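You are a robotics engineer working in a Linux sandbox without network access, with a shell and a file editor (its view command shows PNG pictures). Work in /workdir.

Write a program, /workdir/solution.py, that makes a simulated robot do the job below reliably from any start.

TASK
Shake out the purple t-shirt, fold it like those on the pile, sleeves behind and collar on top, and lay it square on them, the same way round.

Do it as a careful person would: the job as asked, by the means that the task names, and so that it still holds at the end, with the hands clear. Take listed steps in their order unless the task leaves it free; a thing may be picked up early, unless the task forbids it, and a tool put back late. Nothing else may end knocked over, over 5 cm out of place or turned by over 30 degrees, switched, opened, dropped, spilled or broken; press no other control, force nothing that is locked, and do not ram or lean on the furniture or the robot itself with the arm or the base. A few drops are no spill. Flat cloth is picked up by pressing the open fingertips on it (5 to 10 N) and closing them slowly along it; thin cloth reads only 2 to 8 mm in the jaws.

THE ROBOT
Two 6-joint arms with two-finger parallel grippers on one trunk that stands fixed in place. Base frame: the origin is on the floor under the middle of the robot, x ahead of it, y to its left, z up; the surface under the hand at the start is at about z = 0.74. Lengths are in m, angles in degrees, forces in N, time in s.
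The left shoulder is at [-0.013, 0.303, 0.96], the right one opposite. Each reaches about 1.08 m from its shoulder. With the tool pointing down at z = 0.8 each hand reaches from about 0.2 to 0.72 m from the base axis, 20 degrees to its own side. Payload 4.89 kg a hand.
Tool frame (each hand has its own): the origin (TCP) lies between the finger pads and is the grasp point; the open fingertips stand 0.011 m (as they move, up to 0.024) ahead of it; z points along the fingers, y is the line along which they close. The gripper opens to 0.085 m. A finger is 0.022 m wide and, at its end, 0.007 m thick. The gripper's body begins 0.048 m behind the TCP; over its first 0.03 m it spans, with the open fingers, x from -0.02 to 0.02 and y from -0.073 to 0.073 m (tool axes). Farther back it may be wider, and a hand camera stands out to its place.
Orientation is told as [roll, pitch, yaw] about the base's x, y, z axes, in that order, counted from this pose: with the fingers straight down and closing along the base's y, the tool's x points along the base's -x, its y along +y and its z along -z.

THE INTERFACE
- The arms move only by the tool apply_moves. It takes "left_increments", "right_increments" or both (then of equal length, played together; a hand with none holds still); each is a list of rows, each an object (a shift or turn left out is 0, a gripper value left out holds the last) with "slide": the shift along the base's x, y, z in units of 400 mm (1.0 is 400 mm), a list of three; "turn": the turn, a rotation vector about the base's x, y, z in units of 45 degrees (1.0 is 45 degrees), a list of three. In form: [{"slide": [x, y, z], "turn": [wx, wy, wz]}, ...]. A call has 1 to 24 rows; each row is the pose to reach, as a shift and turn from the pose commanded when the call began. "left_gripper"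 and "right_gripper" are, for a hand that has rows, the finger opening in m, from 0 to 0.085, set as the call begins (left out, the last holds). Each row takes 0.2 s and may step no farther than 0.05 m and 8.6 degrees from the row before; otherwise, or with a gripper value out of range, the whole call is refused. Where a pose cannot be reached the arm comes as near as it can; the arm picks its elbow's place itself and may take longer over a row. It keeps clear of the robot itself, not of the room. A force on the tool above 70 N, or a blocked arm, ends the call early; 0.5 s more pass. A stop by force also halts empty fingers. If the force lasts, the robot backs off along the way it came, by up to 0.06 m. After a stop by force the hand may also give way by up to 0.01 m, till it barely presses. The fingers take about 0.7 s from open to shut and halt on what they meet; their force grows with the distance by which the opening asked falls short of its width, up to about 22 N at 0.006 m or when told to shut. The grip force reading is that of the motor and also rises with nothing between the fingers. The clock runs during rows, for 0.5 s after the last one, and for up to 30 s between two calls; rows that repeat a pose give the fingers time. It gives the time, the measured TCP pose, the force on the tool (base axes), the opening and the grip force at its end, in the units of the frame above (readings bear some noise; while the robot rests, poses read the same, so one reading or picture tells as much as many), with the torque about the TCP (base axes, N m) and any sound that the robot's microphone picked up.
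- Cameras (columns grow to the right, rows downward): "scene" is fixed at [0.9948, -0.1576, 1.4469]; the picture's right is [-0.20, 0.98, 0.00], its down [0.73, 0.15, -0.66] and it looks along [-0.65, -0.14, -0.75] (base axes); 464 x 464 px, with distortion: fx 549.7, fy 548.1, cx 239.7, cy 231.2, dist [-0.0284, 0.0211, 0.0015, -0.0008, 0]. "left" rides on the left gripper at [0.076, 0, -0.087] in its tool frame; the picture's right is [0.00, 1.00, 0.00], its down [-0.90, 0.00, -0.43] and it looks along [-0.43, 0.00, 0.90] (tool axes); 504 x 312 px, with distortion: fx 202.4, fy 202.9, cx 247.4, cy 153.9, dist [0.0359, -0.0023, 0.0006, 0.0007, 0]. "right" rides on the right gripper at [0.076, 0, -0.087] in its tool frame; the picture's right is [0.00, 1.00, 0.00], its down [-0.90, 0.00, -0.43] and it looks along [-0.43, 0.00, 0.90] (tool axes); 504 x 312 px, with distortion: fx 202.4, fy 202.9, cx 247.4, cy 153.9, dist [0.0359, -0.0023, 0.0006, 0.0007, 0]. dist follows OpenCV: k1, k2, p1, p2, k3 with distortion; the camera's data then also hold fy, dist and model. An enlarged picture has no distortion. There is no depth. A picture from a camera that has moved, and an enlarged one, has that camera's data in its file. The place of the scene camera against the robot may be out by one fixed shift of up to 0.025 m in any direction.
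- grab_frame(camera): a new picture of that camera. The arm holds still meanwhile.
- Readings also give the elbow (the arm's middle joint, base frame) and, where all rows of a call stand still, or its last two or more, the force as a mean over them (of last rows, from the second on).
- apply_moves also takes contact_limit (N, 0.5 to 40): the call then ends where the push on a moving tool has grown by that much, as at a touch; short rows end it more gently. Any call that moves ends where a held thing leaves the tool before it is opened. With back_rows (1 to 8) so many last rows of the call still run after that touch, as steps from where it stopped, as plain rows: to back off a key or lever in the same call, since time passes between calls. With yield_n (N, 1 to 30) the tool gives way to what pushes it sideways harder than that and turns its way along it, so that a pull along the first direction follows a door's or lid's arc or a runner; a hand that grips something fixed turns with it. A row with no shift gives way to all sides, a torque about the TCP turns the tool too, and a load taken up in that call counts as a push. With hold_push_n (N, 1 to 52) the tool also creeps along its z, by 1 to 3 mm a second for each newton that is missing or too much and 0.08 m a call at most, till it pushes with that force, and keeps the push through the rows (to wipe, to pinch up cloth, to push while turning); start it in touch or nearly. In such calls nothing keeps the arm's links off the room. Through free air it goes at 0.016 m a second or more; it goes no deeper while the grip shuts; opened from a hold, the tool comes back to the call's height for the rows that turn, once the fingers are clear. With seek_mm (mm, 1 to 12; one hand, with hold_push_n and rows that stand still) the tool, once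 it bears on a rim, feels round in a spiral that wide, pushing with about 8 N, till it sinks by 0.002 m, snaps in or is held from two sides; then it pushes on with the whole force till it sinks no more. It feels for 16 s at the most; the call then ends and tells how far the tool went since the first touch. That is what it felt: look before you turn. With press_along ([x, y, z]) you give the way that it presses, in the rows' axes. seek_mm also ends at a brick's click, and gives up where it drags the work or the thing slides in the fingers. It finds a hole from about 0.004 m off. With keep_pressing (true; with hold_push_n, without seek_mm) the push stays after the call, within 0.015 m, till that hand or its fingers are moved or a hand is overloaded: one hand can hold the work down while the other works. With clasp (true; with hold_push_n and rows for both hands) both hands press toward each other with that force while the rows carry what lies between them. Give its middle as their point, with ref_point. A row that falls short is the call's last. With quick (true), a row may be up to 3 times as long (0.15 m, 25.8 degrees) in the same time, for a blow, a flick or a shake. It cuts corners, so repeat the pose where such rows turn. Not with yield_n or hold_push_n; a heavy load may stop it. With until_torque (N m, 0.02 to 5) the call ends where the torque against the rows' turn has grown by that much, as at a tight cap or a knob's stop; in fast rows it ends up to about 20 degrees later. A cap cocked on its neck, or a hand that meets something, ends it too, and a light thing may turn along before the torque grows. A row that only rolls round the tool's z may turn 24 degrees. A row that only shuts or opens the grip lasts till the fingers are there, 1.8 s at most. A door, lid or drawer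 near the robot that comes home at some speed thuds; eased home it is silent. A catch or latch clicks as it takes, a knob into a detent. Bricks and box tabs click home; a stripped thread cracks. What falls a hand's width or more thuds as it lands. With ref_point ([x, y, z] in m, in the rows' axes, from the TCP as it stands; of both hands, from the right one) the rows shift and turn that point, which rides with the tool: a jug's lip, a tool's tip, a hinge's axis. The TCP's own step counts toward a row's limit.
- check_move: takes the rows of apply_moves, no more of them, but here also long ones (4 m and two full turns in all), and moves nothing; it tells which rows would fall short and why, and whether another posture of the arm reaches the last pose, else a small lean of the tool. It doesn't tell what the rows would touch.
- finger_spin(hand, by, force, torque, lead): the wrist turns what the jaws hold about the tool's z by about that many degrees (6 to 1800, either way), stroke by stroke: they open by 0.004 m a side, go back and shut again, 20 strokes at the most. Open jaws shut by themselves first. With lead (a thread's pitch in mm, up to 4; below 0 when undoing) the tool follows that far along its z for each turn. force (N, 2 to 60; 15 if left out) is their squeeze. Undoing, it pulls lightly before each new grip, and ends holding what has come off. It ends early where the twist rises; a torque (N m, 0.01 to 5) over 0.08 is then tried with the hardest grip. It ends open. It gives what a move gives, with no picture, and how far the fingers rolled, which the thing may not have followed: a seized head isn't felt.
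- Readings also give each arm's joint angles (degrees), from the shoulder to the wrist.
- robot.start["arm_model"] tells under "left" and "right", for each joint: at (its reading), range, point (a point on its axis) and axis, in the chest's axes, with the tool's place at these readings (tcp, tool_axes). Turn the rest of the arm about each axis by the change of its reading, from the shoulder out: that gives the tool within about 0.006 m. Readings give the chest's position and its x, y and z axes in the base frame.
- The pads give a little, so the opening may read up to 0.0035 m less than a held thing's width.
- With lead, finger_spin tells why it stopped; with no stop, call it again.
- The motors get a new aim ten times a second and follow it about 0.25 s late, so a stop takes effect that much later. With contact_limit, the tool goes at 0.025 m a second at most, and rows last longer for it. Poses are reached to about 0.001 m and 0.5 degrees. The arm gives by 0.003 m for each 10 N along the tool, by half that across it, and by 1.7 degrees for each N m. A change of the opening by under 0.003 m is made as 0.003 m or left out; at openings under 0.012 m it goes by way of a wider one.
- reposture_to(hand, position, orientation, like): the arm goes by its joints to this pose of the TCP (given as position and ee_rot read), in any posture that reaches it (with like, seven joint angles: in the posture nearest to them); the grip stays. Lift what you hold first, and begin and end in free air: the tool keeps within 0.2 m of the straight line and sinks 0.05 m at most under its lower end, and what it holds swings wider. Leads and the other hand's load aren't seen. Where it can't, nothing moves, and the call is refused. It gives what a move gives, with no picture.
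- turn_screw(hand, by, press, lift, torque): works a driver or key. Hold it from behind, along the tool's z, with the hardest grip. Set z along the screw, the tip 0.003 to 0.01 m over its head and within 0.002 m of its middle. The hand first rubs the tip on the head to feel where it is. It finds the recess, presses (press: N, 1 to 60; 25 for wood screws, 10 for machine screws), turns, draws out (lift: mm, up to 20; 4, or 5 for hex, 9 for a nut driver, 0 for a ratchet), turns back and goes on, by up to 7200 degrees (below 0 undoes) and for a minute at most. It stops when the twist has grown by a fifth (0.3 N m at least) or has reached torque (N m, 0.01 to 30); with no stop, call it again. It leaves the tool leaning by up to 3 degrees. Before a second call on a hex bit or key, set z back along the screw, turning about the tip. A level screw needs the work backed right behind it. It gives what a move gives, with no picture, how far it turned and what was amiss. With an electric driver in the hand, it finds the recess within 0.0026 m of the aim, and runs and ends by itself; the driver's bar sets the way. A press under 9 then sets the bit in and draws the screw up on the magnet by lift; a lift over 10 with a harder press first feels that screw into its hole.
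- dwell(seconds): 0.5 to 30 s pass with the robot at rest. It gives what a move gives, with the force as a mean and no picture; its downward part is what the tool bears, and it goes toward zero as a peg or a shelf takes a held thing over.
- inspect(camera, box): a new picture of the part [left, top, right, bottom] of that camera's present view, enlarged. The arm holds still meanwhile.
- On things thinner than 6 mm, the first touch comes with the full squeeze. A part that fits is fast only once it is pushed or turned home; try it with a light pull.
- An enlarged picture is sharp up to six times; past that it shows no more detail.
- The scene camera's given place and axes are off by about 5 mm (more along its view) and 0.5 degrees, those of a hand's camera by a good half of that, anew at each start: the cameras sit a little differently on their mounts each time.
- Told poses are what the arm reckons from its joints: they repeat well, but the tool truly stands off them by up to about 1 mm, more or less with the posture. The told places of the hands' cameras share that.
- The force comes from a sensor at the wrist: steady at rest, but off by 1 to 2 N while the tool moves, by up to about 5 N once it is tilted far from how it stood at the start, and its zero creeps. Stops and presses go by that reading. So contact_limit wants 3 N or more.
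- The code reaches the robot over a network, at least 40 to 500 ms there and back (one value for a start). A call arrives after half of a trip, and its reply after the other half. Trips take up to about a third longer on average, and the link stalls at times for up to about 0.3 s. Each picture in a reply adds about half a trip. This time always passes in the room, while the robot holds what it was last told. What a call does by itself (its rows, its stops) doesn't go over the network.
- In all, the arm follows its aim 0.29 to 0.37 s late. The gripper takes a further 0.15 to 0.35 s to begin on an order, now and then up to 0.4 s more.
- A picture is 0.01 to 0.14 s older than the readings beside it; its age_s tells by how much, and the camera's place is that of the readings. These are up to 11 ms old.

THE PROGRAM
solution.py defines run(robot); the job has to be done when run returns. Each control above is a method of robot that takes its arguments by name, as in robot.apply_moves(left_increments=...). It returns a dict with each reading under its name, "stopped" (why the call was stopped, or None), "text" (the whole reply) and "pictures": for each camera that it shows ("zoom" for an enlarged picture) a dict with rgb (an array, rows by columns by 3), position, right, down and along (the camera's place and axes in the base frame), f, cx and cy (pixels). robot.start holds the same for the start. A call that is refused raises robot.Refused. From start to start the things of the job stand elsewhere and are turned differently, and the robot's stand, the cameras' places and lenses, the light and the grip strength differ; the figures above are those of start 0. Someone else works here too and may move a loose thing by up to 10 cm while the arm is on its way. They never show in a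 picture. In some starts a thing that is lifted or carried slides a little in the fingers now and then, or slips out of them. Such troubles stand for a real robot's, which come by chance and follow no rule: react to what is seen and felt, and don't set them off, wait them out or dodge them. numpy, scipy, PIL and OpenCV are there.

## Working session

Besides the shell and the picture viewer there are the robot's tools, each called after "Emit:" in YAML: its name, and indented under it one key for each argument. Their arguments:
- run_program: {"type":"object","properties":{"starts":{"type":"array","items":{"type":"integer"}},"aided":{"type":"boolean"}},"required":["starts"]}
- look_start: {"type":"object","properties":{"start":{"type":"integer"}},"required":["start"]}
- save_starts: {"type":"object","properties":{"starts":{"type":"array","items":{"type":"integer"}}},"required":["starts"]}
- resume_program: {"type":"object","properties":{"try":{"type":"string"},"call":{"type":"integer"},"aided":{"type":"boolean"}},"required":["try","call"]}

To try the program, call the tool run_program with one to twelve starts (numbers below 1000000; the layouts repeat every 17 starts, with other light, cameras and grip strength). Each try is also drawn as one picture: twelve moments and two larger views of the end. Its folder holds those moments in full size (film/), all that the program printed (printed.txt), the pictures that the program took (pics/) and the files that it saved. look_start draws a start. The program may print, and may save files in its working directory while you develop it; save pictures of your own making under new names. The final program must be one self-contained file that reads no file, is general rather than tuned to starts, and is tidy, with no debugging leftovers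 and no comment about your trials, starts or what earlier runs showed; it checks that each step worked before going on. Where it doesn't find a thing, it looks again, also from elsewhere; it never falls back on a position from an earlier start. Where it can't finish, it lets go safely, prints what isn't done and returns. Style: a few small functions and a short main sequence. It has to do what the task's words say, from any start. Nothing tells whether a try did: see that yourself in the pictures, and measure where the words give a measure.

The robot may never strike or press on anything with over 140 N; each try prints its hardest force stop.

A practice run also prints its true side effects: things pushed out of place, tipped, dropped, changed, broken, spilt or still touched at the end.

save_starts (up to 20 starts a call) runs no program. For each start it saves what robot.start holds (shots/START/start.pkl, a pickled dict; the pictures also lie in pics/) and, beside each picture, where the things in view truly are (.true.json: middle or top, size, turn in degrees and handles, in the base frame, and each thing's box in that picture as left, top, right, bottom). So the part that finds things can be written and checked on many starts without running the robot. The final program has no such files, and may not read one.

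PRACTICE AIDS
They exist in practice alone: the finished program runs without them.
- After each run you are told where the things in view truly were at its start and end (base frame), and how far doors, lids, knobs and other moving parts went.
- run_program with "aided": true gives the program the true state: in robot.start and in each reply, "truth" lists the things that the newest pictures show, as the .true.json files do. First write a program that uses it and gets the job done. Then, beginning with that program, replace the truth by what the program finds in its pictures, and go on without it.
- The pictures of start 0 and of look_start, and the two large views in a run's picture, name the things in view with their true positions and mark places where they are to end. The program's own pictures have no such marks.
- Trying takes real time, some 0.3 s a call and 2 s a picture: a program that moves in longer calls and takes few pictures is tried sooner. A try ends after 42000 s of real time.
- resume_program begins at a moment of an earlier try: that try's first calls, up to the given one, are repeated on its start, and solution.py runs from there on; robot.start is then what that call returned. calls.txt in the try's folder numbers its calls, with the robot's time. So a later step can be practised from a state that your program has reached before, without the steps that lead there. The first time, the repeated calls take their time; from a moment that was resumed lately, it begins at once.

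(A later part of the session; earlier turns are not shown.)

```bash
cd /workdir; cat dev/c1_arms.py
```

```text
"""Shakes out the purple t-shirt, folds it like those on the pile and lays it on them.

Points are (x, y) in the base frame and heights count from the table top. A hand's pose is
[x, y, height, lean x, lean y, yaw] of its fingertips; the lean is the way its top is tipped.
"""
import itertools
import re
from types import SimpleNamespace

import cv2
import numpy as np
from scipy import ndimage, optimize
from scipy.spatial.transform import Rotation

TABLE = 0.74
TIP = 0.023
TRAVEL_HEIGHT = 0.16
SIDE = {"left": 1, "right": -1}
BASE = {hand: np.array([0.06, 0.42 * side, 0.96 - TABLE]) for hand, side in SIDE.items()}
PARK = {hand: np.array([0.44, 0.44 * side, 0.30, 0, 0, 0]) for hand, side in SIDE.items()}
DOWN = np.diag([-1.0, 1.0, -1.0])
CELL = 0.002
GRID = np.stack(np.meshgrid(np.arange(0, 1.4, CELL), np.arange(-1.1, 1.0, CELL), indexing="ij"), -1)
RANDOM = np.random.default_rng(0)

PILE_HEIGHT, PILE_SIZE = 0.042, np.array([0.189, 0.229])
HALF_WIDTH, LENGTH = 0.161, 0.446
LAST_START, LAST_LAY = 1800, 2300


class Unfinished(Exception):
    """The job cannot go on."""


class Spoiled(Unfinished):
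    """The shirt has to be shaken out anew."""


# ---------------------------------------------------------------- plane geometry

def norm(v):
    return np.linalg.norm(v, axis=-1)


def unit(v):
    return v / (norm(v)[..., None] + 1e-12)


def angle(v):
    return np.degrees(np.arctan2(v[..., 1], v[..., 0]))


def heading(degrees):
    return np.stack([np.cos(np.radians(degrees)), np.sin(np.radians(degrees))], -1)


def left_of(v):
    return np.stack([-v[..., 1], v[..., 0]], -1)


def wrap(degrees, period=360):
    return (degrees + period / 2) % period - period / 2


def above(value, limit):
    return np.maximum(value - limit, 0)


def at(image, points):
    """Values of an image over GRID at these points."""
    index = np.rint((points[..., :2] - GRID[0, 0]) / CELL).astype(int)
    return image[index[..., 0].clip(0, image.shape[0] - 1), index[..., 1].clip(0, image.shape[1] - 1)]


def level(relief, point):
    """The height of what cloth at this point lies on: the table or the pile."""
    return PILE_HEIGHT * (at(relief, point) == PILE_HEIGHT)


def mirrored(points):
    return np.vstack([points, np.multiply(points, [-1, 1])])


class Frame:
    """Axes on the table: y runs along a direction, x to the left of it."""

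    def __init__(self, origin, degrees):
        self.origin, self.angle = np.asarray(origin, float), float(degrees)
        self.y = heading(self.angle)
        self.x = left_of(self.y)

    def world(self, points):
        return self.origin + np.asarray(points) @ [self.x, self.y]

    def local(self, points):
        return (points - self.origin) @ np.transpose([self.x, self.y])

    def shifted(self, point):
        return Frame(self.world(point), self.angle)


# ---------------------------------------------------------------- a model of the arms

BALLS = np.array([35, 50, 50, 55, 40, 60, 60, 50, 50, 60, 60, 60, 60, 60, 90, 90, 68, 68, 68, 85, 85]) / 1000
OWN_ARM_GAP = np.array([0.15, 0.17, 0.18, 0.19, 0.15, 0.19, 0.15])
HULL = np.array([[a * x, b * y, z] for a in (1, -1) for b in (1, -1)
                 for x, y, z in ((0.012, 0.035, -0.035), (0.02, 0.06, -0.07), (0.04, 0.04, -0.12))]
                + [[0.10, y, z] for y in (0.025, -0.025) for z in (-0.095, -0.13)])
LEANS = np.array([p for p in itertools.product(np.arange(-67.5, 68, 7.5), repeat=2) if np.hypot(*p) <= 70])
LEAN_CHANGE = norm(LEANS[:, None] - LEANS) ** 2 / 60


def tool_axes(poses):
    poses = np.atleast_2d(poses)
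    lean = Rotation.from_rotvec(np.c_[-poses[:, 4], poses[:, 3], np.zeros(len(poses))], degrees=True)
    return (lean * Rotation.from_euler("z", poses[:, 5:], degrees=True)).as_matrix() @ DOWN


def arm_at(hand, poses):
    """Centres of the BALLS that cover the arm, how far it is stretched, and its last joint's angle."""
    poses, side, base = np.atleast_2d(poses), SIDE[hand], BASE[hand]
    axes, tip = tool_axes(poses), poses[:, :3]
    x, z = axes[:, :, 0], axes[:, :, 2]
    wrist3 = tip - (TIP + 0.242) * z
    swing = angle(wrist3 - base) + side * np.degrees(np.arcsin(np.minimum(0.134 / norm((wrist3 - base)[:, :2]), 1)))
    across = np.c_[-left_of(heading(swing)), np.zeros(len(poses))]
    link = unit(np.cross(across, z))
    wrist2 = wrist3 - 0.1 * link
    wrist1 = wrist2 - 0.134 * side * across
    span, ahead = norm(wrist1 - base), unit(wrist1 - base)
    foot = np.clip((0.425 ** 2 - 0.392 ** 2 + span ** 2) / (2 * span), 0, 0.425)[:, None]
    elbow = base + foot * ahead + np.sqrt(0.425 ** 2 - foot ** 2) * np.cross(across, ahead)
    balls = [tip - k * z for k in (0.04, 0.09, 0.145, 0.205)] + [tip - 0.11 * z + 0.076 * x, wrist3, wrist2]
    balls += [wrist3 - 0.035 * z, wrist2 - 0.035 * link, (wrist1 + wrist2) / 2]
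    balls += [wrist1 + k * (elbow - wrist1) for k in np.linspace(0, 1, 5)]
    balls += [elbow + k * (base - elbow) + 0.138 * side * across for k in np.linspace(0, 1, 5)] + [base + 0 * tip]
    roll = np.degrees(np.arctan2((np.cross(x, link) * z).sum(1), -(x * link).sum(1)))
    rough = swing - poses[:, 5]
    return np.stack(balls, 1), span, rough + wrap(roll - rough)


def distances(a, b):
    return np.sqrt(above((a ** 2).sum(-1)[..., None] + (b ** 2).sum(-1)[..., None, :] - 2 * a @ b.swapaxes(-1, -2), 0))


def cramping(balls):
    """By how much the hand is too near to its own upper arm."""
    return above(OWN_ARM_GAP, distances(balls[:, :7], balls[:, 16:]).min(2)).max(1)


def trouble(hand, poses, relief):
    """By how much each pose is out of reach or too near the room or the robot's body; and the arm's balls."""
    shape, poses = poses.shape[:-1], poses.reshape(-1, 6)
    balls, span, roll = arm_at(hand, poses)
    hull = poses[:, None, :3] + HULL @ tool_axes(poses).swapaxes(1, 2)
    total = above(span, 0.80) + above(abs(roll), 166) / 500 + above(at(relief, poses), poses[:, 2])
    total += above(at(relief, hull) + 0.012, hull[..., 2]).max(1)
    total += above(at(relief, balls[:, 5:11]) + 0.08, balls[:, 5:11, 2]).max(1)
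    total += above(0.15, norm(balls[:, :11, :2])).max(1) + cramping(balls)
    return total.reshape(shape), balls.reshape(*shape, -1, 3)


def clash(balls, others, margin):
    """By how much two arms are nearer to each other than the margin."""
    return above(margin + BALLS[:, None] + BALLS, distances(balls, others)).max((-1, -2))


def within_reach(hand, poses):
    poses = np.array(poses, float)
    balls, span, _ = arm_at(hand, poses)
    outward = 2 * above(cramping(balls), 0.008) - 1.2 * above(span, 0.807)
    poses[:, :2] += outward[:, None] * unit(poses[:, :2] - BASE[hand][:2])
    return poses


def rows_between(start, end, step, turn):
    change = end - start
    count = np.ceil(max(norm(change[:, :3]).max() / step, norm(change[:, 3:]).max() / turn, 1))
    return list(np.linspace(start, end, int(count) + 1)[1:])


def plan_travel(start, goal, relief):
    """A route of poses for both hands that keeps them high and the arms apart, and how tight it gets."""
    def raised(poses):
        return np.maximum(poses, [-np.inf, -np.inf, TRAVEL_HEIGHT, -np.inf, -np.inf, -np.inf])

    def rated(stations):
        route = np.array([start, raised(start), *raised(stations), raised(goal), goal])
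        rows = np.vstack([rows_between(a, b, 0.04, 8) for a, b in zip(route, route[1:])])
        (left, left_balls), (right, right_balls) = (trouble(hand, rows[:, i], relief) for i, hand in enumerate(SIDE))
        tight = clash(left_balls, right_balls, 0.08)
        cost = len(rows) + 1e4 * np.sum(tight ** 2 + left ** 2 + right ** 2) + np.sum(above(norm(stations[..., 3:5]), 45) ** 2)
        return SimpleNamespace(route=route, tight=tight.max(), cost=cost,
                               clear=tight.max() <= max(tight[0], tight[-1], 0.02) and max(left + right) < 0.03)

    best = rated(np.empty((0, 2, 6)))
    if not best.clear:
        stops = np.array([start, list(PARK.values()), goal])
        orders = [[0, 0, 0], [0, 0, 1], [0, 1, 1], [1, 1, 1], [0, 1, 2], [1, 1, 2], [1, 2, 2], [2, 2, 2]]
        routes = [rated(np.stack([stops[a, 0], stops[b, 1]], 1)) for a in orders for b in orders]
        best = min(routes + [rated(np.linspace(start, goal, 5)[1:-1])], key=lambda option: option.cost)
        for _ in range(0 if best.clear else 250):
            change = RANDOM.normal(size=(3, 2, 6)) * [0.06, 0.06, 0.06, 12, 12, 20] * (RANDOM.random((3, 2, 1)) < 0.3)
            best = min(best, rated(best.route[2:-2] + change), key=lambda option: option.cost)
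    return best


def lean_choices(hand, closing, way, relief):
    """All poses along a way of [x, y, height, wished lean, turn], by [way round, waypoint, lean], with their cost."""
    swing = angle(way[0, :2] - BASE[hand][:2])
    yaws = swing + wrap(closing + np.array([-90, 90]) - swing)
    poses = np.tile(way[:, None], (2, 1, len(LEANS), 1))
    poses[..., 3:5] = (LEANS @ np.stack([heading(yaws), heading(yaws + 90)], 1))[:, None]
    poses[..., 5] += yaws[:, None, None]
    bad, balls = trouble(hand, poses, relief)
    cost = norm(poses[..., 3:5] - way[:, None, 3:5]) ** 2 / 60
    cost[:, 0] += np.where(LEANS[:, 1] == 0, 0.02 * abs(yaws - swing)[:, None], np.inf)
    return SimpleNamespace(poses=poses, bad=bad, balls=balls, cost=cost)


def smoothest(choices, others):
    """The path through the choices that changes its lean least and keeps clear of the other arm's balls."""
    bad = choices.bad + sum(clash(choices.balls, balls[:, None], 0.035) for balls in others)
    cost = choices.cost + 6000 * bad
    total, links = cost[:, 0], []
    for row in cost.swapaxes(0, 1)[1:]:
        step = total[:, None] + LEAN_CHANGE
        links.append(step.argmin(2))
        total = step.min(2) + row
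    way_round, *leans = np.unravel_index(total.argmin(), total.shape)
    for link in links[::-1]:
        leans.insert(0, link[way_round, leans[0]])
    index = way_round, np.arange(len(leans)), leans
    return SimpleNamespace(cost=total.min(), poses=choices.poses[index], balls=choices.balls[index], trouble=bad[index].max())


def plan_paths(closings, ways, relief):
    """Paths for one hand or both, each planned in turn round the other."""
    choices = {hand: lean_choices(hand, closings[hand], np.array(way, float), relief) for hand, way in ways.items()}
    parked = [arm_at(hand, PARK[hand])[0] for hand in SIDE if hand not in ways]
    paths = {}
    for hand in list(ways) * (2 * len(ways) - 1):
        paths[hand] = smoothest(choices[hand], parked + [path.balls for other, path in paths.items() if other != hand])
    return paths


def waypoint(point, height, lean=(0, 0), turn=0):
    return [*point, height, *lean, turn]


def line_turn(left, right):
    """How far the line from the right hand to the left one is turned from the arms' most open stance."""
    middle = (left + right) / 2
    return wrap(angle(left - right) - angle(unit(BASE["left"][:2] - middle) - unit(BASE["right"][:2] - middle)))


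def plan_pinch(hand, spot, inward, bite, relief):
    """The line along which to close the fingers at a spot: inward over the cloth's edge if the arm allows it."""
    turns = np.array([0, 20, -20, 40, -40, 65, -65, 90])
    leans = np.unique(LEANS)
    costs = []
    for closing in angle(inward) + turns:
        yaw = wrap(closing - 90 - angle(spot - BASE[hand][:2]), 180) + angle(spot - BASE[hand][:2])
        poses = np.array([waypoint(spot, level(relief, spot), lean * heading(y), y)
                          for y in (yaw, yaw - 180, yaw + 180) for lean in leans])
        costs.append((6000 * trouble(hand, poses, relief)[0] + norm(poses[:, 3:5]) ** 2 / 200).min())
    cost, askew = min(zip(costs + abs(turns) / 4, turns))
    cost += 200 * (at(relief, spot - inward * bite / 2) < 0)
    shift = heading(angle(inward) + askew) * np.cos(np.radians(askew)) * bite / 2
    return SimpleNamespace(closing=angle(inward) + askew, askew=askew, spot=spot, shift=shift, held=spot + shift, cost=cost)


def plan_carry(spots, routes, relief, bite=0.04):
    """The best way to pinch at spots [(point, inward)] and follow one of routes(pinches), or None."""
    best = None
    for hands in itertools.permutations(SIDE, len(spots)):
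        pinches = {hand: plan_pinch(hand, *spot, bite, relief) for hand, spot in zip(hands, spots)}
        crossed = len(hands) == 2 and abs(line_turn(pinches["left"].spot, pinches["right"].spot)) > 105
        if crossed or max(pinch.cost for pinch in pinches.values()) > 120:
            continue
        for extra, ways, *note in routes(pinches):
            if best and extra > best.cost:
                break
            ways = {hand: [waypoint(pinch.spot, level(relief, pinch.spot)), *way] for (hand, pinch), way in zip(pinches.items(), ways)}
            paths = plan_paths({hand: pinch.closing for hand, pinch in pinches.items()}, ways, relief)
            cost = extra + sum(paths[hand].cost + pinches[hand].cost for hand in hands)
            if max(path.trouble for path in paths.values()) < 0.012 and (best is None or cost < best.cost):
                best = SimpleNamespace(cost=cost, pinches=pinches, bite=bite, note=note,
                                       paths={hand: path.poses for hand, path in paths.items()})
    return best


# ---------------------------------------------------------------- moving the arms

class Arms:
    def __init__(self, robot):
        self.robot, self.reading, self.relief = robot, robot.start, np.zeros((1, 1))
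        self.yaw = {hand: robot.start[hand + "_ee_rot"][2] for hand in SIDE}

    def pose(self, hand):
        axes = Rotation.from_euler("xyz", self.reading[hand + "_ee_rot"], degrees=True).as_matrix() @ DOWN
        tip = self.reading[hand + "_position"] + TIP * axes[:, 2] - [0, 0, TABLE]
        lean = -unit(axes[:2, 2]) * np.degrees(np.arccos(np.clip(-axes[2, 2], -1, 1)))
        yaw = angle((tool_axes(np.r_[tip, lean, 0])[0] @ DOWN).T @ axes[:, 1]) - 90
        return np.r_[tip, lean, self.yaw[hand] + wrap(yaw - self.yaw[hand])]

    def holding(self, hands, least):
        return all(least < self.reading[hand + "_gripper_width"] < 0.028 for hand in hands)

    def play(self, rows, opening=None, **options):
        """One call with rows of poses, the first being the present one; gives the number of rows that ran."""
        for hand, poses in rows.items():
            axes = tool_axes(poses)
            tcp = poses[:, :3] - TIP * axes[:, :, 2]
            turns = Rotation.from_matrix(axes @ axes[0].T).as_rotvec(degrees=True) / 45
            options[hand + "_increments"] = [{"slide": slide.tolist(), "turn": turn.tolist()}
                                             for slide, turn in zip((tcp[1:] - tcp[0]) / 0.4, turns[1:])]
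            if opening is not None:
                options[hand + "_gripper"] = opening
        self.reading = self.robot.apply_moves(**options)
        short = re.search(r"(?:as the arm can:|stopped in) row (\d+)", self.reading["text"])
        done = min(int(short[1]), len(poses) - 1) if short else len(poses) - 1
        self.yaw.update({hand: poses[done, 5] for hand, poses in rows.items()})
        return done

    def go(self, paths, step=0.045, wait=0, settle=1, **options):
        """Moves the hands together through their paths' poses; tells whether nothing stopped them."""
        goals = np.array([within_reach(hand, path) for hand, path in paths.items()]).swapaxes(0, 1)
        goals, turn = list(goals) + [goals[-1]] * settle, 20 if options.get("quick") else 7
        for _ in range(8):
            rows, reached = [np.array([self.pose(hand) for hand in paths])] * (1 + wait), []
            for goal in goals:
                rows += rows_between(rows[-1], goal, step, turn)
                reached.append(len(rows) - 1)
            done = self.play(dict(zip(paths, np.swapaxes(rows[:25], 0, 1))), **options)
            skipped = done < len(rows[1:25])
            goals, wait = [goal for goal, row in zip(goals, reached) if row > done][skipped and done not in reached:], 0
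            if self.reading["stopped"] or not goals:
                break
        return not self.reading["stopped"]

    def miss(self, goals):
        return max(norm(self.pose(hand)[:3] - goal[:3]) for hand, goal in goals.items())

    def travel(self, goals, opening=None):
        """Takes empty hands to their goals; a hand without a goal parks."""
        goals = {hand: within_reach(hand, [goal])[0] for hand, goal in goals.items()}
        for attempt in range(4):
            ends = {**PARK, **(goals if attempt != 2 else {})}
            way = plan_travel(np.array([self.pose(hand) for hand in SIDE]), np.array(list(ends.values())), self.relief)
            pace = dict(step=0.11, quick=True) if way.tight < 0.03 and attempt == 0 else dict(step=0.04)
            self.go(dict(zip(SIDE, way.route[1:].swapaxes(0, 1))), opening=opening, **pace)
            if self.miss({**PARK, **goals}) < 0.03 and (not goals or self.miss(goals) < 0.01):
                return True
        return False

    def press(self, poses, opening, thickness, force):
        """Sets the open fingertips down on cloth that lies up to this high; tells whether they bear on it."""
        def over(height):
            return {hand: pose + [0, 0, height + 0.011 * np.sin(np.radians(norm(pose[3:5]))), 0, 0, 0] for hand, pose in poses.items()}

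        if not self.travel(over(0.115), opening):
            return False
        unloaded = {hand: self.reading[hand + "_ft_force"][2] for hand in poses}
        self.go({hand: [pose] for hand, pose in over(thickness + 0.006).items()}, step=0.03, settle=0)
        for _ in range(4):
            self.go({hand: [self.pose(hand)] for hand in poses}, settle=2 + int(thickness / 0.006),
                    hold_push_n=force, press_along=[0, 0, -1])
            if all(self.reading[hand + "_ft_force"][2] - unloaded[hand] > 0.45 * force for hand in poses):
                return True
        return False

    def pinch(self, plan, thickness, force, least):
        """Presses, then sweeps the outer finger over the cloth's edge to the inner one; tells whether they hold this much."""
        if not self.press({hand: path[0] for hand, path in plan.paths.items()}, plan.bite, thickness, force):
            return False
        paths = {hand: self.pose(hand) + np.outer([0.5, 1], np.r_[pinch.shift, 0, 0, 0, 0])
                 for hand, pinch in plan.pinches.items()}
        self.go(paths, wait=1, opening=0, hold_push_n=force, press_along=[0, 0, -1])
        return self.holding(paths, least)

    def release(self, plan, stroke):
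        """Opens the fingers and rises, first stroking the pinched fold flat along their closing line."""
        self.go({hand: [self.pose(hand)] for hand in plan.paths}, settle=0, opening=plan.bite)
        paths = {}
        for hand, path in plan.paths.items():
            along = heading(plan.pinches[hand].closing + path[-1, 5] - path[0, 5])
            rises = 0.004 + 0.03 * np.sin(np.radians(norm(path[-1, 3:5]))), 0.095
            paths[hand] = self.pose(hand) + [np.r_[stroke * along, rise, 0, 0, 0] for rise in rises]
        self.go(paths, step=0.03, settle=0)

    def carry(self, plan, thickness=0.0, force=7, least=0.0008, stroke=0.0, shake_at=None, slow_from=None):
        """Pinches, follows the plan and lets go; tells whether the cloth was held all the way."""
        def follow(index, **options):
            return self.go({hand: path[index] for hand, path in plan.paths.items()}, **options)

        if plan is None:
            return False
        held = self.pinch(plan, thickness, force, least)
        if held and shake_at:
            held = (follow(slice(1, shake_at + 1), settle=0)
                    and follow(shake_at + np.array([1, 1, 0, 0, 1, 1, 0, 0]), step=0.14, settle=0, quick=True)
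                    and follow(slice(shake_at + 2, None), wait=5))
        elif held and slow_from:
            held = follow(slice(1, slow_from), step=0.035) and follow(slice(slow_from, None), step=0.02, wait=2)
        elif held:
            held = follow(slice(1, None), step=0.035)
        if not held and max(self.pose(hand)[2] for hand in plan.paths) > 0.17:
            follow(slice(-2, None))
        self.release(plan, stroke * held)
        return held
```

```bash
cd /workdir; cat dev/c4_fold.py
```

```text
# ---------------------------------------------------------------- folding

FOLD_LINE, FOLDED_LENGTH, HEM_PULL = 0.085, 0.213, 0.007


def plan_fold(table, spots, target, bite):
    """Turns the cloth at the spots over in an arc. target(held point) gives its end, top, last height and last lean.
    A hand that closed askew turns to the mirrored angle on the way, as the cloth in it does."""
    def arc(pinch, share):
        start, (end, top, height, lean) = pinch.held, target(pinch.held)
        return [waypoint(start + k * (end - start), 0.004 + k * height + top * (1 - abs(2 * k - 1) ** 1.5),
                         k * lean * unit(end - start), -k * share * pinch.askew) for k in np.arange(1, 7) / 6]

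    def routes(pinches):
        for share in (2, 1, 0) if any(pinch.askew for pinch in pinches.values()) else (2,):
            yield 150 * (2 - share), [arc(pinch, share) for pinch in pinches.values()]

    return plan_carry(spots, routes, table.relief, bite)


def follow(arms, table, cloth, frame, side):
    """Looks at the shirt again and finds its frame by the part of the outline that was left alone."""
    still = frame.local(cloth.outline[::4])
    still = still[side * still[:, 0] < 0.04]
    now = table.find_shirt(arms, frame.world([0, LENGTH / 2]), 0.008)
    shifts = [0, now.points.mean(0) - cloth.points.mean(0)]
    frames = [fit(now, Frame(frame.origin + shift, frame.angle), still) for shift in shifts]
    frame = min(frames, key=lambda found: abs(gaps(now, found, still)).mean())
    if abs(gaps(now, frame, still)).mean() > 0.008:
        raise Spoiled("the shirt slid out of shape")
    return now, frame


def flap_spot(cloth, frame, side, zone):
    """Where to take hold of a side's hem corner or sleeve, and how far that part sticks out over the fold line."""
    points = frame.local(cloth.outline) * [side, 1]
    points = points[points[:, 1] < 0.14] if zone == "hem" else points[points[:, 1] >= 0.22]
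    excess = points[:, 0].max() - FOLD_LINE
    if zone == "hem":
        points = points[points[:, 0] > FOLD_LINE + 0.5 * excess] if excess > 0 else points
        return points[np.argmax(points @ [1, -0.7])] + [-0.01, 0.012], excess
    return points[points[:, 0] > FOLD_LINE + excess - 0.012].mean(0) - [0.01, 0], excess


def plan_side_fold(table, frame, side, spots, layer=0, bite=0.03, aside=0.0):
    """Turns the cloth at these spots, given as if on the left side, over that side's fold line.
    The spots are moved aside, away from the shirt's tips, by this much."""
    def target(point):
        x, y = frame.local(point) * [side, 1]
        mirror, top = 2 * FOLD_LINE - x, 0.7 * (x - FOLD_LINE)
        if y < 0.2:
            return frame.world([side * min(mirror - HEM_PULL, 0.045), 0.012 + aside]), max(top, 0.03), 0.014, 10
        slack, reach, least = (0.018, 0.06, 0.03) if len(spots) == 2 else (0.002, 0.03, 0.075)
        return frame.world([side * min(mirror + slack, reach), y]), max(top, least), 0.024 + 0.01 * layer, 30

    spots = [(x, y + aside) if y < 0.2 else (x - 0.6 * aside, y) for x, y in spots]
    plan = plan_fold(table, [(frame.world([side * x, y]), -side * frame.x) for x, y in spots], target, bite)
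    if plan and (len(spots) == 1 or plan.cost < 280):
        return plan


def fold_sides(arms, table, cloth, frame):
    """Folds both sides with their sleeves onto the back; gives what is seen then, and the frame."""
    for layer, side in enumerate(sorted((1, -1), key=lambda side: side * frame.x @ table.frame.y)):
        bite = 0.03
        for zones in (["hem", "sleeve"], ["sleeve"], ["hem"], ["sleeve"], ["hem"]):
            spots, excesses = zip(*[flap_spot(cloth, frame, side, zone) for zone in zones])
            plans = (plan_side_fold(table, frame, side, spots, layer, bite, aside) for aside in (0, 0.02, 0.04)[:5 - 2 * len(zones)])
            plan = next(filter(None, plans), None) if min(excesses) > 0.02 else None
            if plan:
                bite = bite if arms.carry(plan, stroke=0.02) else 0.042
                cloth, frame = follow(arms, table, cloth, frame, side)
        if max(flap_spot(cloth, frame, side, zone)[1] for zone in ("hem", "sleeve")) > 0.035:
            raise Spoiled("a side would not stay folded in")
    return cloth, frame


def strip_frame(cloth, frame):
    """The frame of a shirt whose sides are folded in, from the middles of its two ends."""
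    x, y = frame.local(cloth.points).T
    ends = [frame.world([np.percentile(x[abs(y - y.min() - place) < 0.03], [2, 98]).mean(), y.min() + place]) for place in (0.06, 0.34)]
    frame = Frame(ends[0], angle(ends[1] - ends[0]))
    return Frame(frame.world([0, np.percentile(frame.local(cloth.points)[:, 1], 1) - 0.004]), frame.angle)


def end_corners(cloth, frame, inset, depth):
    """Spots just inside the two corners of the cloth's end that lies away from the collar."""
    x, y = frame.local(cloth.points).T
    places = np.percentile(x[y < np.percentile(y, 1) + 0.04], [99, 1]) - [inset, -inset]
    return np.array([[place, y[abs(x - place) < 0.008].min(initial=y.max()) + depth] for place in places])


def plan_half_fold(table, frame, spots, length):
    def target(point):
        x, y = frame.local(point)
        return frame.world([x, 2 * (length - FOLDED_LENGTH) - 0.014 - y]), 0.135, 0.03, 30

    return plan_fold(table, [(frame.world(spot), frame.y) for spot in spots], target, 0.036)


def fold_in_half(arms, table, cloth, frame):
    """Brings the hem over toward the shoulders; gives what is seen then, and the frame."""
    for depth in (0.012, 0.018, 0.024, 0.032):
        frame = strip_frame(cloth, frame)
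        y = frame.local(cloth.points)[:, 1]
        plans = (plan_half_fold(table, frame, end_corners(cloth, frame, inset, depth), y.max()) for inset in (0.016, 0.008))
        held = arms.carry(next(filter(None, plans), None), thickness=0.004, force=8, stroke=0.025)
        cloth = table.find_shirt(arms, frame.world([0, LENGTH * (0.72 if held else 0.5)]), 0.014)
        length = np.ptp(frame.local(cloth.outline)[:, 1])
        if length < 0.28:
            return cloth, frame
        if length < np.ptp(y) - 0.04:
            break
    raise Spoiled("the shirt could not be folded in half")


# ---------------------------------------------------------------- laying it on the pile

STACK_BITE, STACK_STROKE, STACK_LEAN, COLLAR_END = 0.05, -0.02, 35, 0.111
LAY_DOWN = (1.14, 1.04), (1.0, 0.9), (0.68, 0.73), (0.33, 0.44), (0.13, 0.2), (0, 0)


def plan_hang(table, package, goal, floor):
    """Lifts the folded shirt by the corners of its fold till it hangs, and lays it down face up at the goal, collar first."""
    start, flip = package.frame, package.face_down

    def way(pinch, turn):
        x, y = start.local(pinch.held)
        hang, low, twist = package.size[1] / 2 - y + 0.012 + 0.01 * flip, floor + 0.025, turn - 2 * flip * pinch.askew
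        top = low + hang + 0.01
        lifted, over = start.world([0, y + 0.08]), goal.world([0, COLLAR_END + (LAY_DOWN[0][0] - 1) * hang])
        points = [waypoint(start.world([x, y + ahead]), height) for ahead, height in ((0.03, 0.07), (0.06, 0.16), (0.08, top))]
        points += [waypoint(lifted + k * (over - lifted) + x * heading(start.angle + 90 + k * turn), top, turn=k * twist)
                   for k in (0.3, 0.6, 0.9)]
        return points + [waypoint(goal.world([-x if flip else x, COLLAR_END + (short - 1) * hang]), low + high * hang,
                                  -STACK_LEAN * (1 - 0.6 * short) * goal.y, twist) for short, high in LAY_DOWN]

    def routes(pinches):
        stance = line_turn(pinches["left"].held, pinches["right"].held)
        turn = wrap(stance + goal.angle - start.angle + 180 * flip) - stance
        if abs(stance + turn) < 125:
            yield abs(turn) / 4, [way(pinch, turn) for pinch in pinches.values()], goal

    return plan_carry([(corner, start.y) for corner in start.world(package.corners)], routes, table.relief, STACK_BITE)


def plan_push(table, start, shift):
    """How shut fingers can push the pile along one of its axes; or None."""
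    ahead = unit(start.world(shift) - start.origin)
    rim = start.world([0, 0.008] - unit(shift) * (PILE_SIZE / 2 + 0.007))
    stations = [(-0.026, 0.12), (-0.026, 0.002), (norm(shift), 0.002), (norm(shift) - 0.015, 0.008), (norm(shift) - 0.015, 0.12)]
    leans = LEANS[(LEANS @ ahead < -10) & (unit(LEANS) @ ahead < -0.6)]
    options = []
    for (hand, other), turn in itertools.product(itertools.permutations(SIDE), range(-90, 91, 45)):
        poses = np.tile([waypoint(rim + along * ahead, height, turn=turn + angle(rim - BASE[hand][:2]))
                         for along, height in stations], (len(leans), 1, 1))
        poses[..., 3:5] = leans[:, None]
        poses[..., 2] += 0.012 * np.sin(np.radians(norm(leans)))[:, None]
        bad, balls = trouble(hand, poses, table.fixed)
        bad += clash(balls, arm_at(other, PARK[other])[0], 0.035)
        costs = 2e4 * bad.max(1) + norm(leans + 25 * ahead) + abs(turn) / 10
        options.append(SimpleNamespace(cost=costs.min(), hand=hand, poses=poses[costs.argmin()], end=start.shifted(shift)))
    best = min(options, key=lambda option: option.cost)
    return best if best.cost < 250 else None


def push_pile(arms, table, goal, axes):
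    """Pushes the pile to the goal, first along one of its axes and then along the other."""
    for axis in np.eye(2)[axes]:
        shift = axis * table.pile.local(goal.origin)
        plan = norm(shift) > 0.018 and plan_push(table, table.pile, shift)
        if plan and arms.travel({plan.hand: plan.poses[0]}, opening=0):
            if arms.go({plan.hand: plan.poses[1:2]}, step=0.03) and arms.go({plan.hand: plan.poses[2:3]}, step=0.012):
                table.set_pile(arms, plan.end)
            arms.go({plan.hand: arms.pose(plan.hand) + plan.poses[3:] - plan.poses[2]}, step=0.03, settle=0)


def pile_places(table):
    """Where the pile stands, and the places nearer to the left arm to which it can be pushed and from which it can be put back."""
    def both_ways(start, shift):
        return not shift.any() or plan_push(table, start, shift) and plan_push(table, start.shifted(shift), -shift)

    places = [table.pile]
    for aside in np.outer([0, 0.06, 0.12], [1, 0]):
        if both_ways(table.pile, aside):
            start = table.pile.shifted(aside)
            places += [start.shifted(nearer) for nearer in np.outer(np.arange(not aside.any(), 7), [0, -0.03])
                       if table.frame.local(start.world(nearer))[1] > 0.1 and both_ways(start, nearer)]
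    return places


def plan_delivery(table, package, goals):
    """The best way to lay the folded shirt on the pile, with the pile at one of these places."""
    body = package.frame.world(mirrored(polyline((0, -0.5), (0.5, -0.5), (0.5, 0.5), (0, 0.5), spacing=0.1)) * package.size)
    plans = []
    for goal in goals:
        shift = table.pile.local(goal.origin).round(3)
        swept = [table.pile.shifted(shift * part) for part in ([1, 0], [1, 0.5], [1, 1]) if shift.any()]
        if not any((abs(frame.local(body)) < PILE_SIZE / 2 - 0.005).all(1).any() for frame in swept):
            plan = plan_hang(table, package, goal, PILE_HEIGHT)
            if plan:
                plan.cost += 100 * np.count_nonzero(shift) + 300 * abs(shift).sum()
                plans.append(plan)
    return min(plans, key=lambda plan: plan.cost, default=None)


def plan_stopover(table, package, goals):
    """Lays the folded shirt face up on the table, turned so that the hands can change over and take it on to the pile."""
    def cost(where, _):
        ends = [(where([0.07, y]), where([-0.07, y]), height) for y, height in ((-0.09, 0), (0.08, 0.25))]
        inland = np.minimum(*[table.frame.local(where([x, -0.125]))[:, 1] for x in (0.07, -0.07)])
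        return sum(pair_strain(a, b, height) + pair_strain(b, a, height) for a, b, height in ends) / 2 + 3000 * above(0.045, inland)

    plans, size = [], package.size + [0.005, 0.025]
    corners = mirrored([size * [0.5, -0.5] + [-0.022, 0.019]])
    for _, stop in placements(table, mirrored([[0.08, 0.09], [0.08, -0.11]]), cost)[:12]:
        plan = plan_hang(table, package, stop, 0)
        sequel = plan and plan_delivery(table, SimpleNamespace(frame=stop, size=size, corners=corners, face_down=False), goals)
        if sequel:
            plan.cost += sequel.cost
            plans.append(plan)
    return min(plans, key=lambda plan: plan.cost, default=None)


def faults(table, cloth):
    """How the shirt on the pile falls short of neat; each measure reaches 1 at its limit."""
    package, size = rectangle(cloth, table.pile.angle)
    edges = np.percentile(table.pile.local(cloth.points), [0.7, 99.3], axis=0) * [[-1], [1]]
    outline, emblem = package.local(cloth.outline), package.local(cloth.emblem[at(cloth.gap, cloth.emblem) < -0.008])
    if len(emblem) * CELL ** 2 < 0.0027:
        return {"not showing its front": np.inf}
    chest = outline[abs(outline[:, 0] - emblem[:, 0].mean()) < 0.03, 1].max() - np.percentile(emblem[:, 1], 99)
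    pink = ~grown(~(cloth.view.pink & cloth.view.seen), 0.004) & (norm(GRID - table.pile_at) < 0.26)
    return {"of another size": abs(size - table.pile_size - 0.006).max() / 0.023,
            "off the pile's edges": max(abs(edges - table.pile_size / 2 - 0.003).max(), cloth.gap[pink].max(initial=0)) / 0.022,
            "askew": abs(wrap(package.angle - table.pile.angle)) / 8,
            "ragged": max((1 - cloth.area / size.prod()) / 0.07, (abs(outline) - size / 2).max() / 0.016),
            "not showing its collar in the middle": max(abs(emblem[:, 0].mean()) / 0.022, 0.08 / max(chest, 0.01))}


def lowest_point(arms, table, side):
    """How far down this side of the pile the shirt reaches, as a height; it is looked at aslant."""
    picture = photograph(arms, table.pile.world([0.36 * side, 0.08]), table.pile.y, 0.2)
    view = overhead(picture, 0)
    cloth = garment(view, view.purple & view.seen)
    if cloth is None:
        return PILE_HEIGHT
    edge, camera = ((side * table.pile.local(points)[..., 0]).max() for points in (cloth.outline, picture["position"][:2]))
    return (picture["position"][2] - TABLE) * (PILE_SIZE[0] / 2 + 0.01 - edge) / (camera - edge)


def look_at_pile(arms, table):
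    return table.find_shirt(arms, table.pile_at, PILE_HEIGHT + 0.015, height=0.36)


def lay_on_pile(arms, table, cloth, frame):
    """Turns the folded shirt face up and lays it on the pile; gives what is seen then."""
    misses = 0
    for _ in range(6):
        frame, size = rectangle(cloth, frame.angle)
        if abs(size - table.pile_size - [0.004, 0]).max() > 0.035:
            raise Spoiled("the folded shirt is not of the pile's shape")
        corners = end_corners(cloth, frame, 0.02 + 0.004 * misses, STACK_BITE / 2 - 0.006 + 0.004 * misses)
        package, goals = SimpleNamespace(frame=frame, size=size, corners=corners, face_down=not shows_print(cloth)), pile_places(table)
        plan = plan_delivery(table, package, goals) or plan_stopover(table, package, goals)
        if not plan:
            break
        if plan.note[0] in goals[1:]:
            push_pile(arms, table, plan.note[0], [0, 1])
            table.find_pile(arms)
            plan = plan_hang(table, package, table.pile, PILE_HEIGHT)
        if arms.carry(plan, thickness=0.014, force=12, least=0.0045, stroke=STACK_STROKE, slow_from=8):
            frame = plan.note[0]
        else:
            misses += 1
        if frame is table.pile:
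            return look_at_pile(arms, table)
        cloth = table.find_shirt(arms, frame.origin, 0.014)
    raise Spoiled("the folded shirt could not be laid on the pile")


def pat_flat(arms, table, cloth):
    """Presses down the ridges that the fingers have left in the shirt on the pile; gives what is seen then."""
    frame, size = rectangle(cloth, table.pile.angle)
    for spot in frame.world(mirrored([[0.06, 0.045 - size[1] / 2]])):
        plan = plan_carry([(spot, frame.y)], lambda _: [(0, [[waypoint(spot, 0.1)]])], table.relief)
        if plan:
            arms.press({hand: path[0] for hand, path in plan.paths.items()}, opening=0.03, thickness=0.024, force=6)
            arms.go({hand: [arms.pose(hand) + [0, 0, 0.09, 0, 0, 0]] for hand in plan.paths}, settle=0)
    return look_at_pile(arms, table)


def check(table, cloth, slack=1.0):
    wrong = [fault for fault, measure in faults(table, cloth).items() if measure > slack]
    if wrong:
        raise Spoiled("the shirt on the pile is " + " and ".join(wrong))


def put_back(arms, table, cloth):
    """Pushes the pile back to where it stood, following it by the shirt on top."""
    for _ in range(3):
        if norm(table.pile.origin - table.home.origin) < 0.03:
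            return
        pile, before = table.pile, rectangle(cloth, table.pile.angle)[0]
        push_pile(arms, table, table.home, [1, 0])
        cloth = look_at_pile(arms, table)
        after = rectangle(cloth, pile.angle)[0]
        table.set_pile(arms, Frame(after.world(before.local(pile.origin)), pile.angle + after.angle - before.angle))
        check(table, cloth)
    if norm(table.pile.origin - table.home.origin) > 0.045:
        raise Unfinished("the pile could not be pushed back to its place")


def stack(arms, table, cloth, frame):
    """Lays the folded shirt on the pile, checks it, and puts the pile back if it was drawn nearer."""
    table.find_pile(arms)
    table.home = table.home or table.pile
    try:
        cloth = lay_on_pile(arms, table, cloth, frame)
        check(table, cloth, slack=1.3)
        cloth = pat_flat(arms, table, cloth)
        check(table, cloth)
        if any(lowest_point(arms, table, side) < 0.012 for side in (1, -1)):
            raise Spoiled("a corner of the shirt hangs down the pile's side")
    except Spoiled:
        push_pile(arms, table, table.home, [1, 0])
        raise
    put_back(arms, table, cloth)


def fold_and_stack(arms, table):
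    """Does the whole job, starting over from the shaking out where a step has spoilt the shirt."""
    table.folding_places, table.used, table.home = {side: folding_places(table, side) for side in (1, -1)}, [], None
    while True:
        try:
            cloth, frame = shake_out(arms, table)
            cloth, frame = fold_sides(arms, table, cloth, frame)
            cloth, frame = fold_in_half(arms, table, cloth, frame)
            return stack(arms, table, cloth, frame)
        except Spoiled as reason:
            if arms.reading["clock"] > LAST_START:
                raise
            print("Starting over:", reason)


def run(robot):
    arms = Arms(robot)
    try:
        fold_and_stack(arms, Table(arms))
    except (Unfinished, robot.Refused) as reason:
        print("Not done:", reason)
    arms.travel({}, opening=0.085)
```

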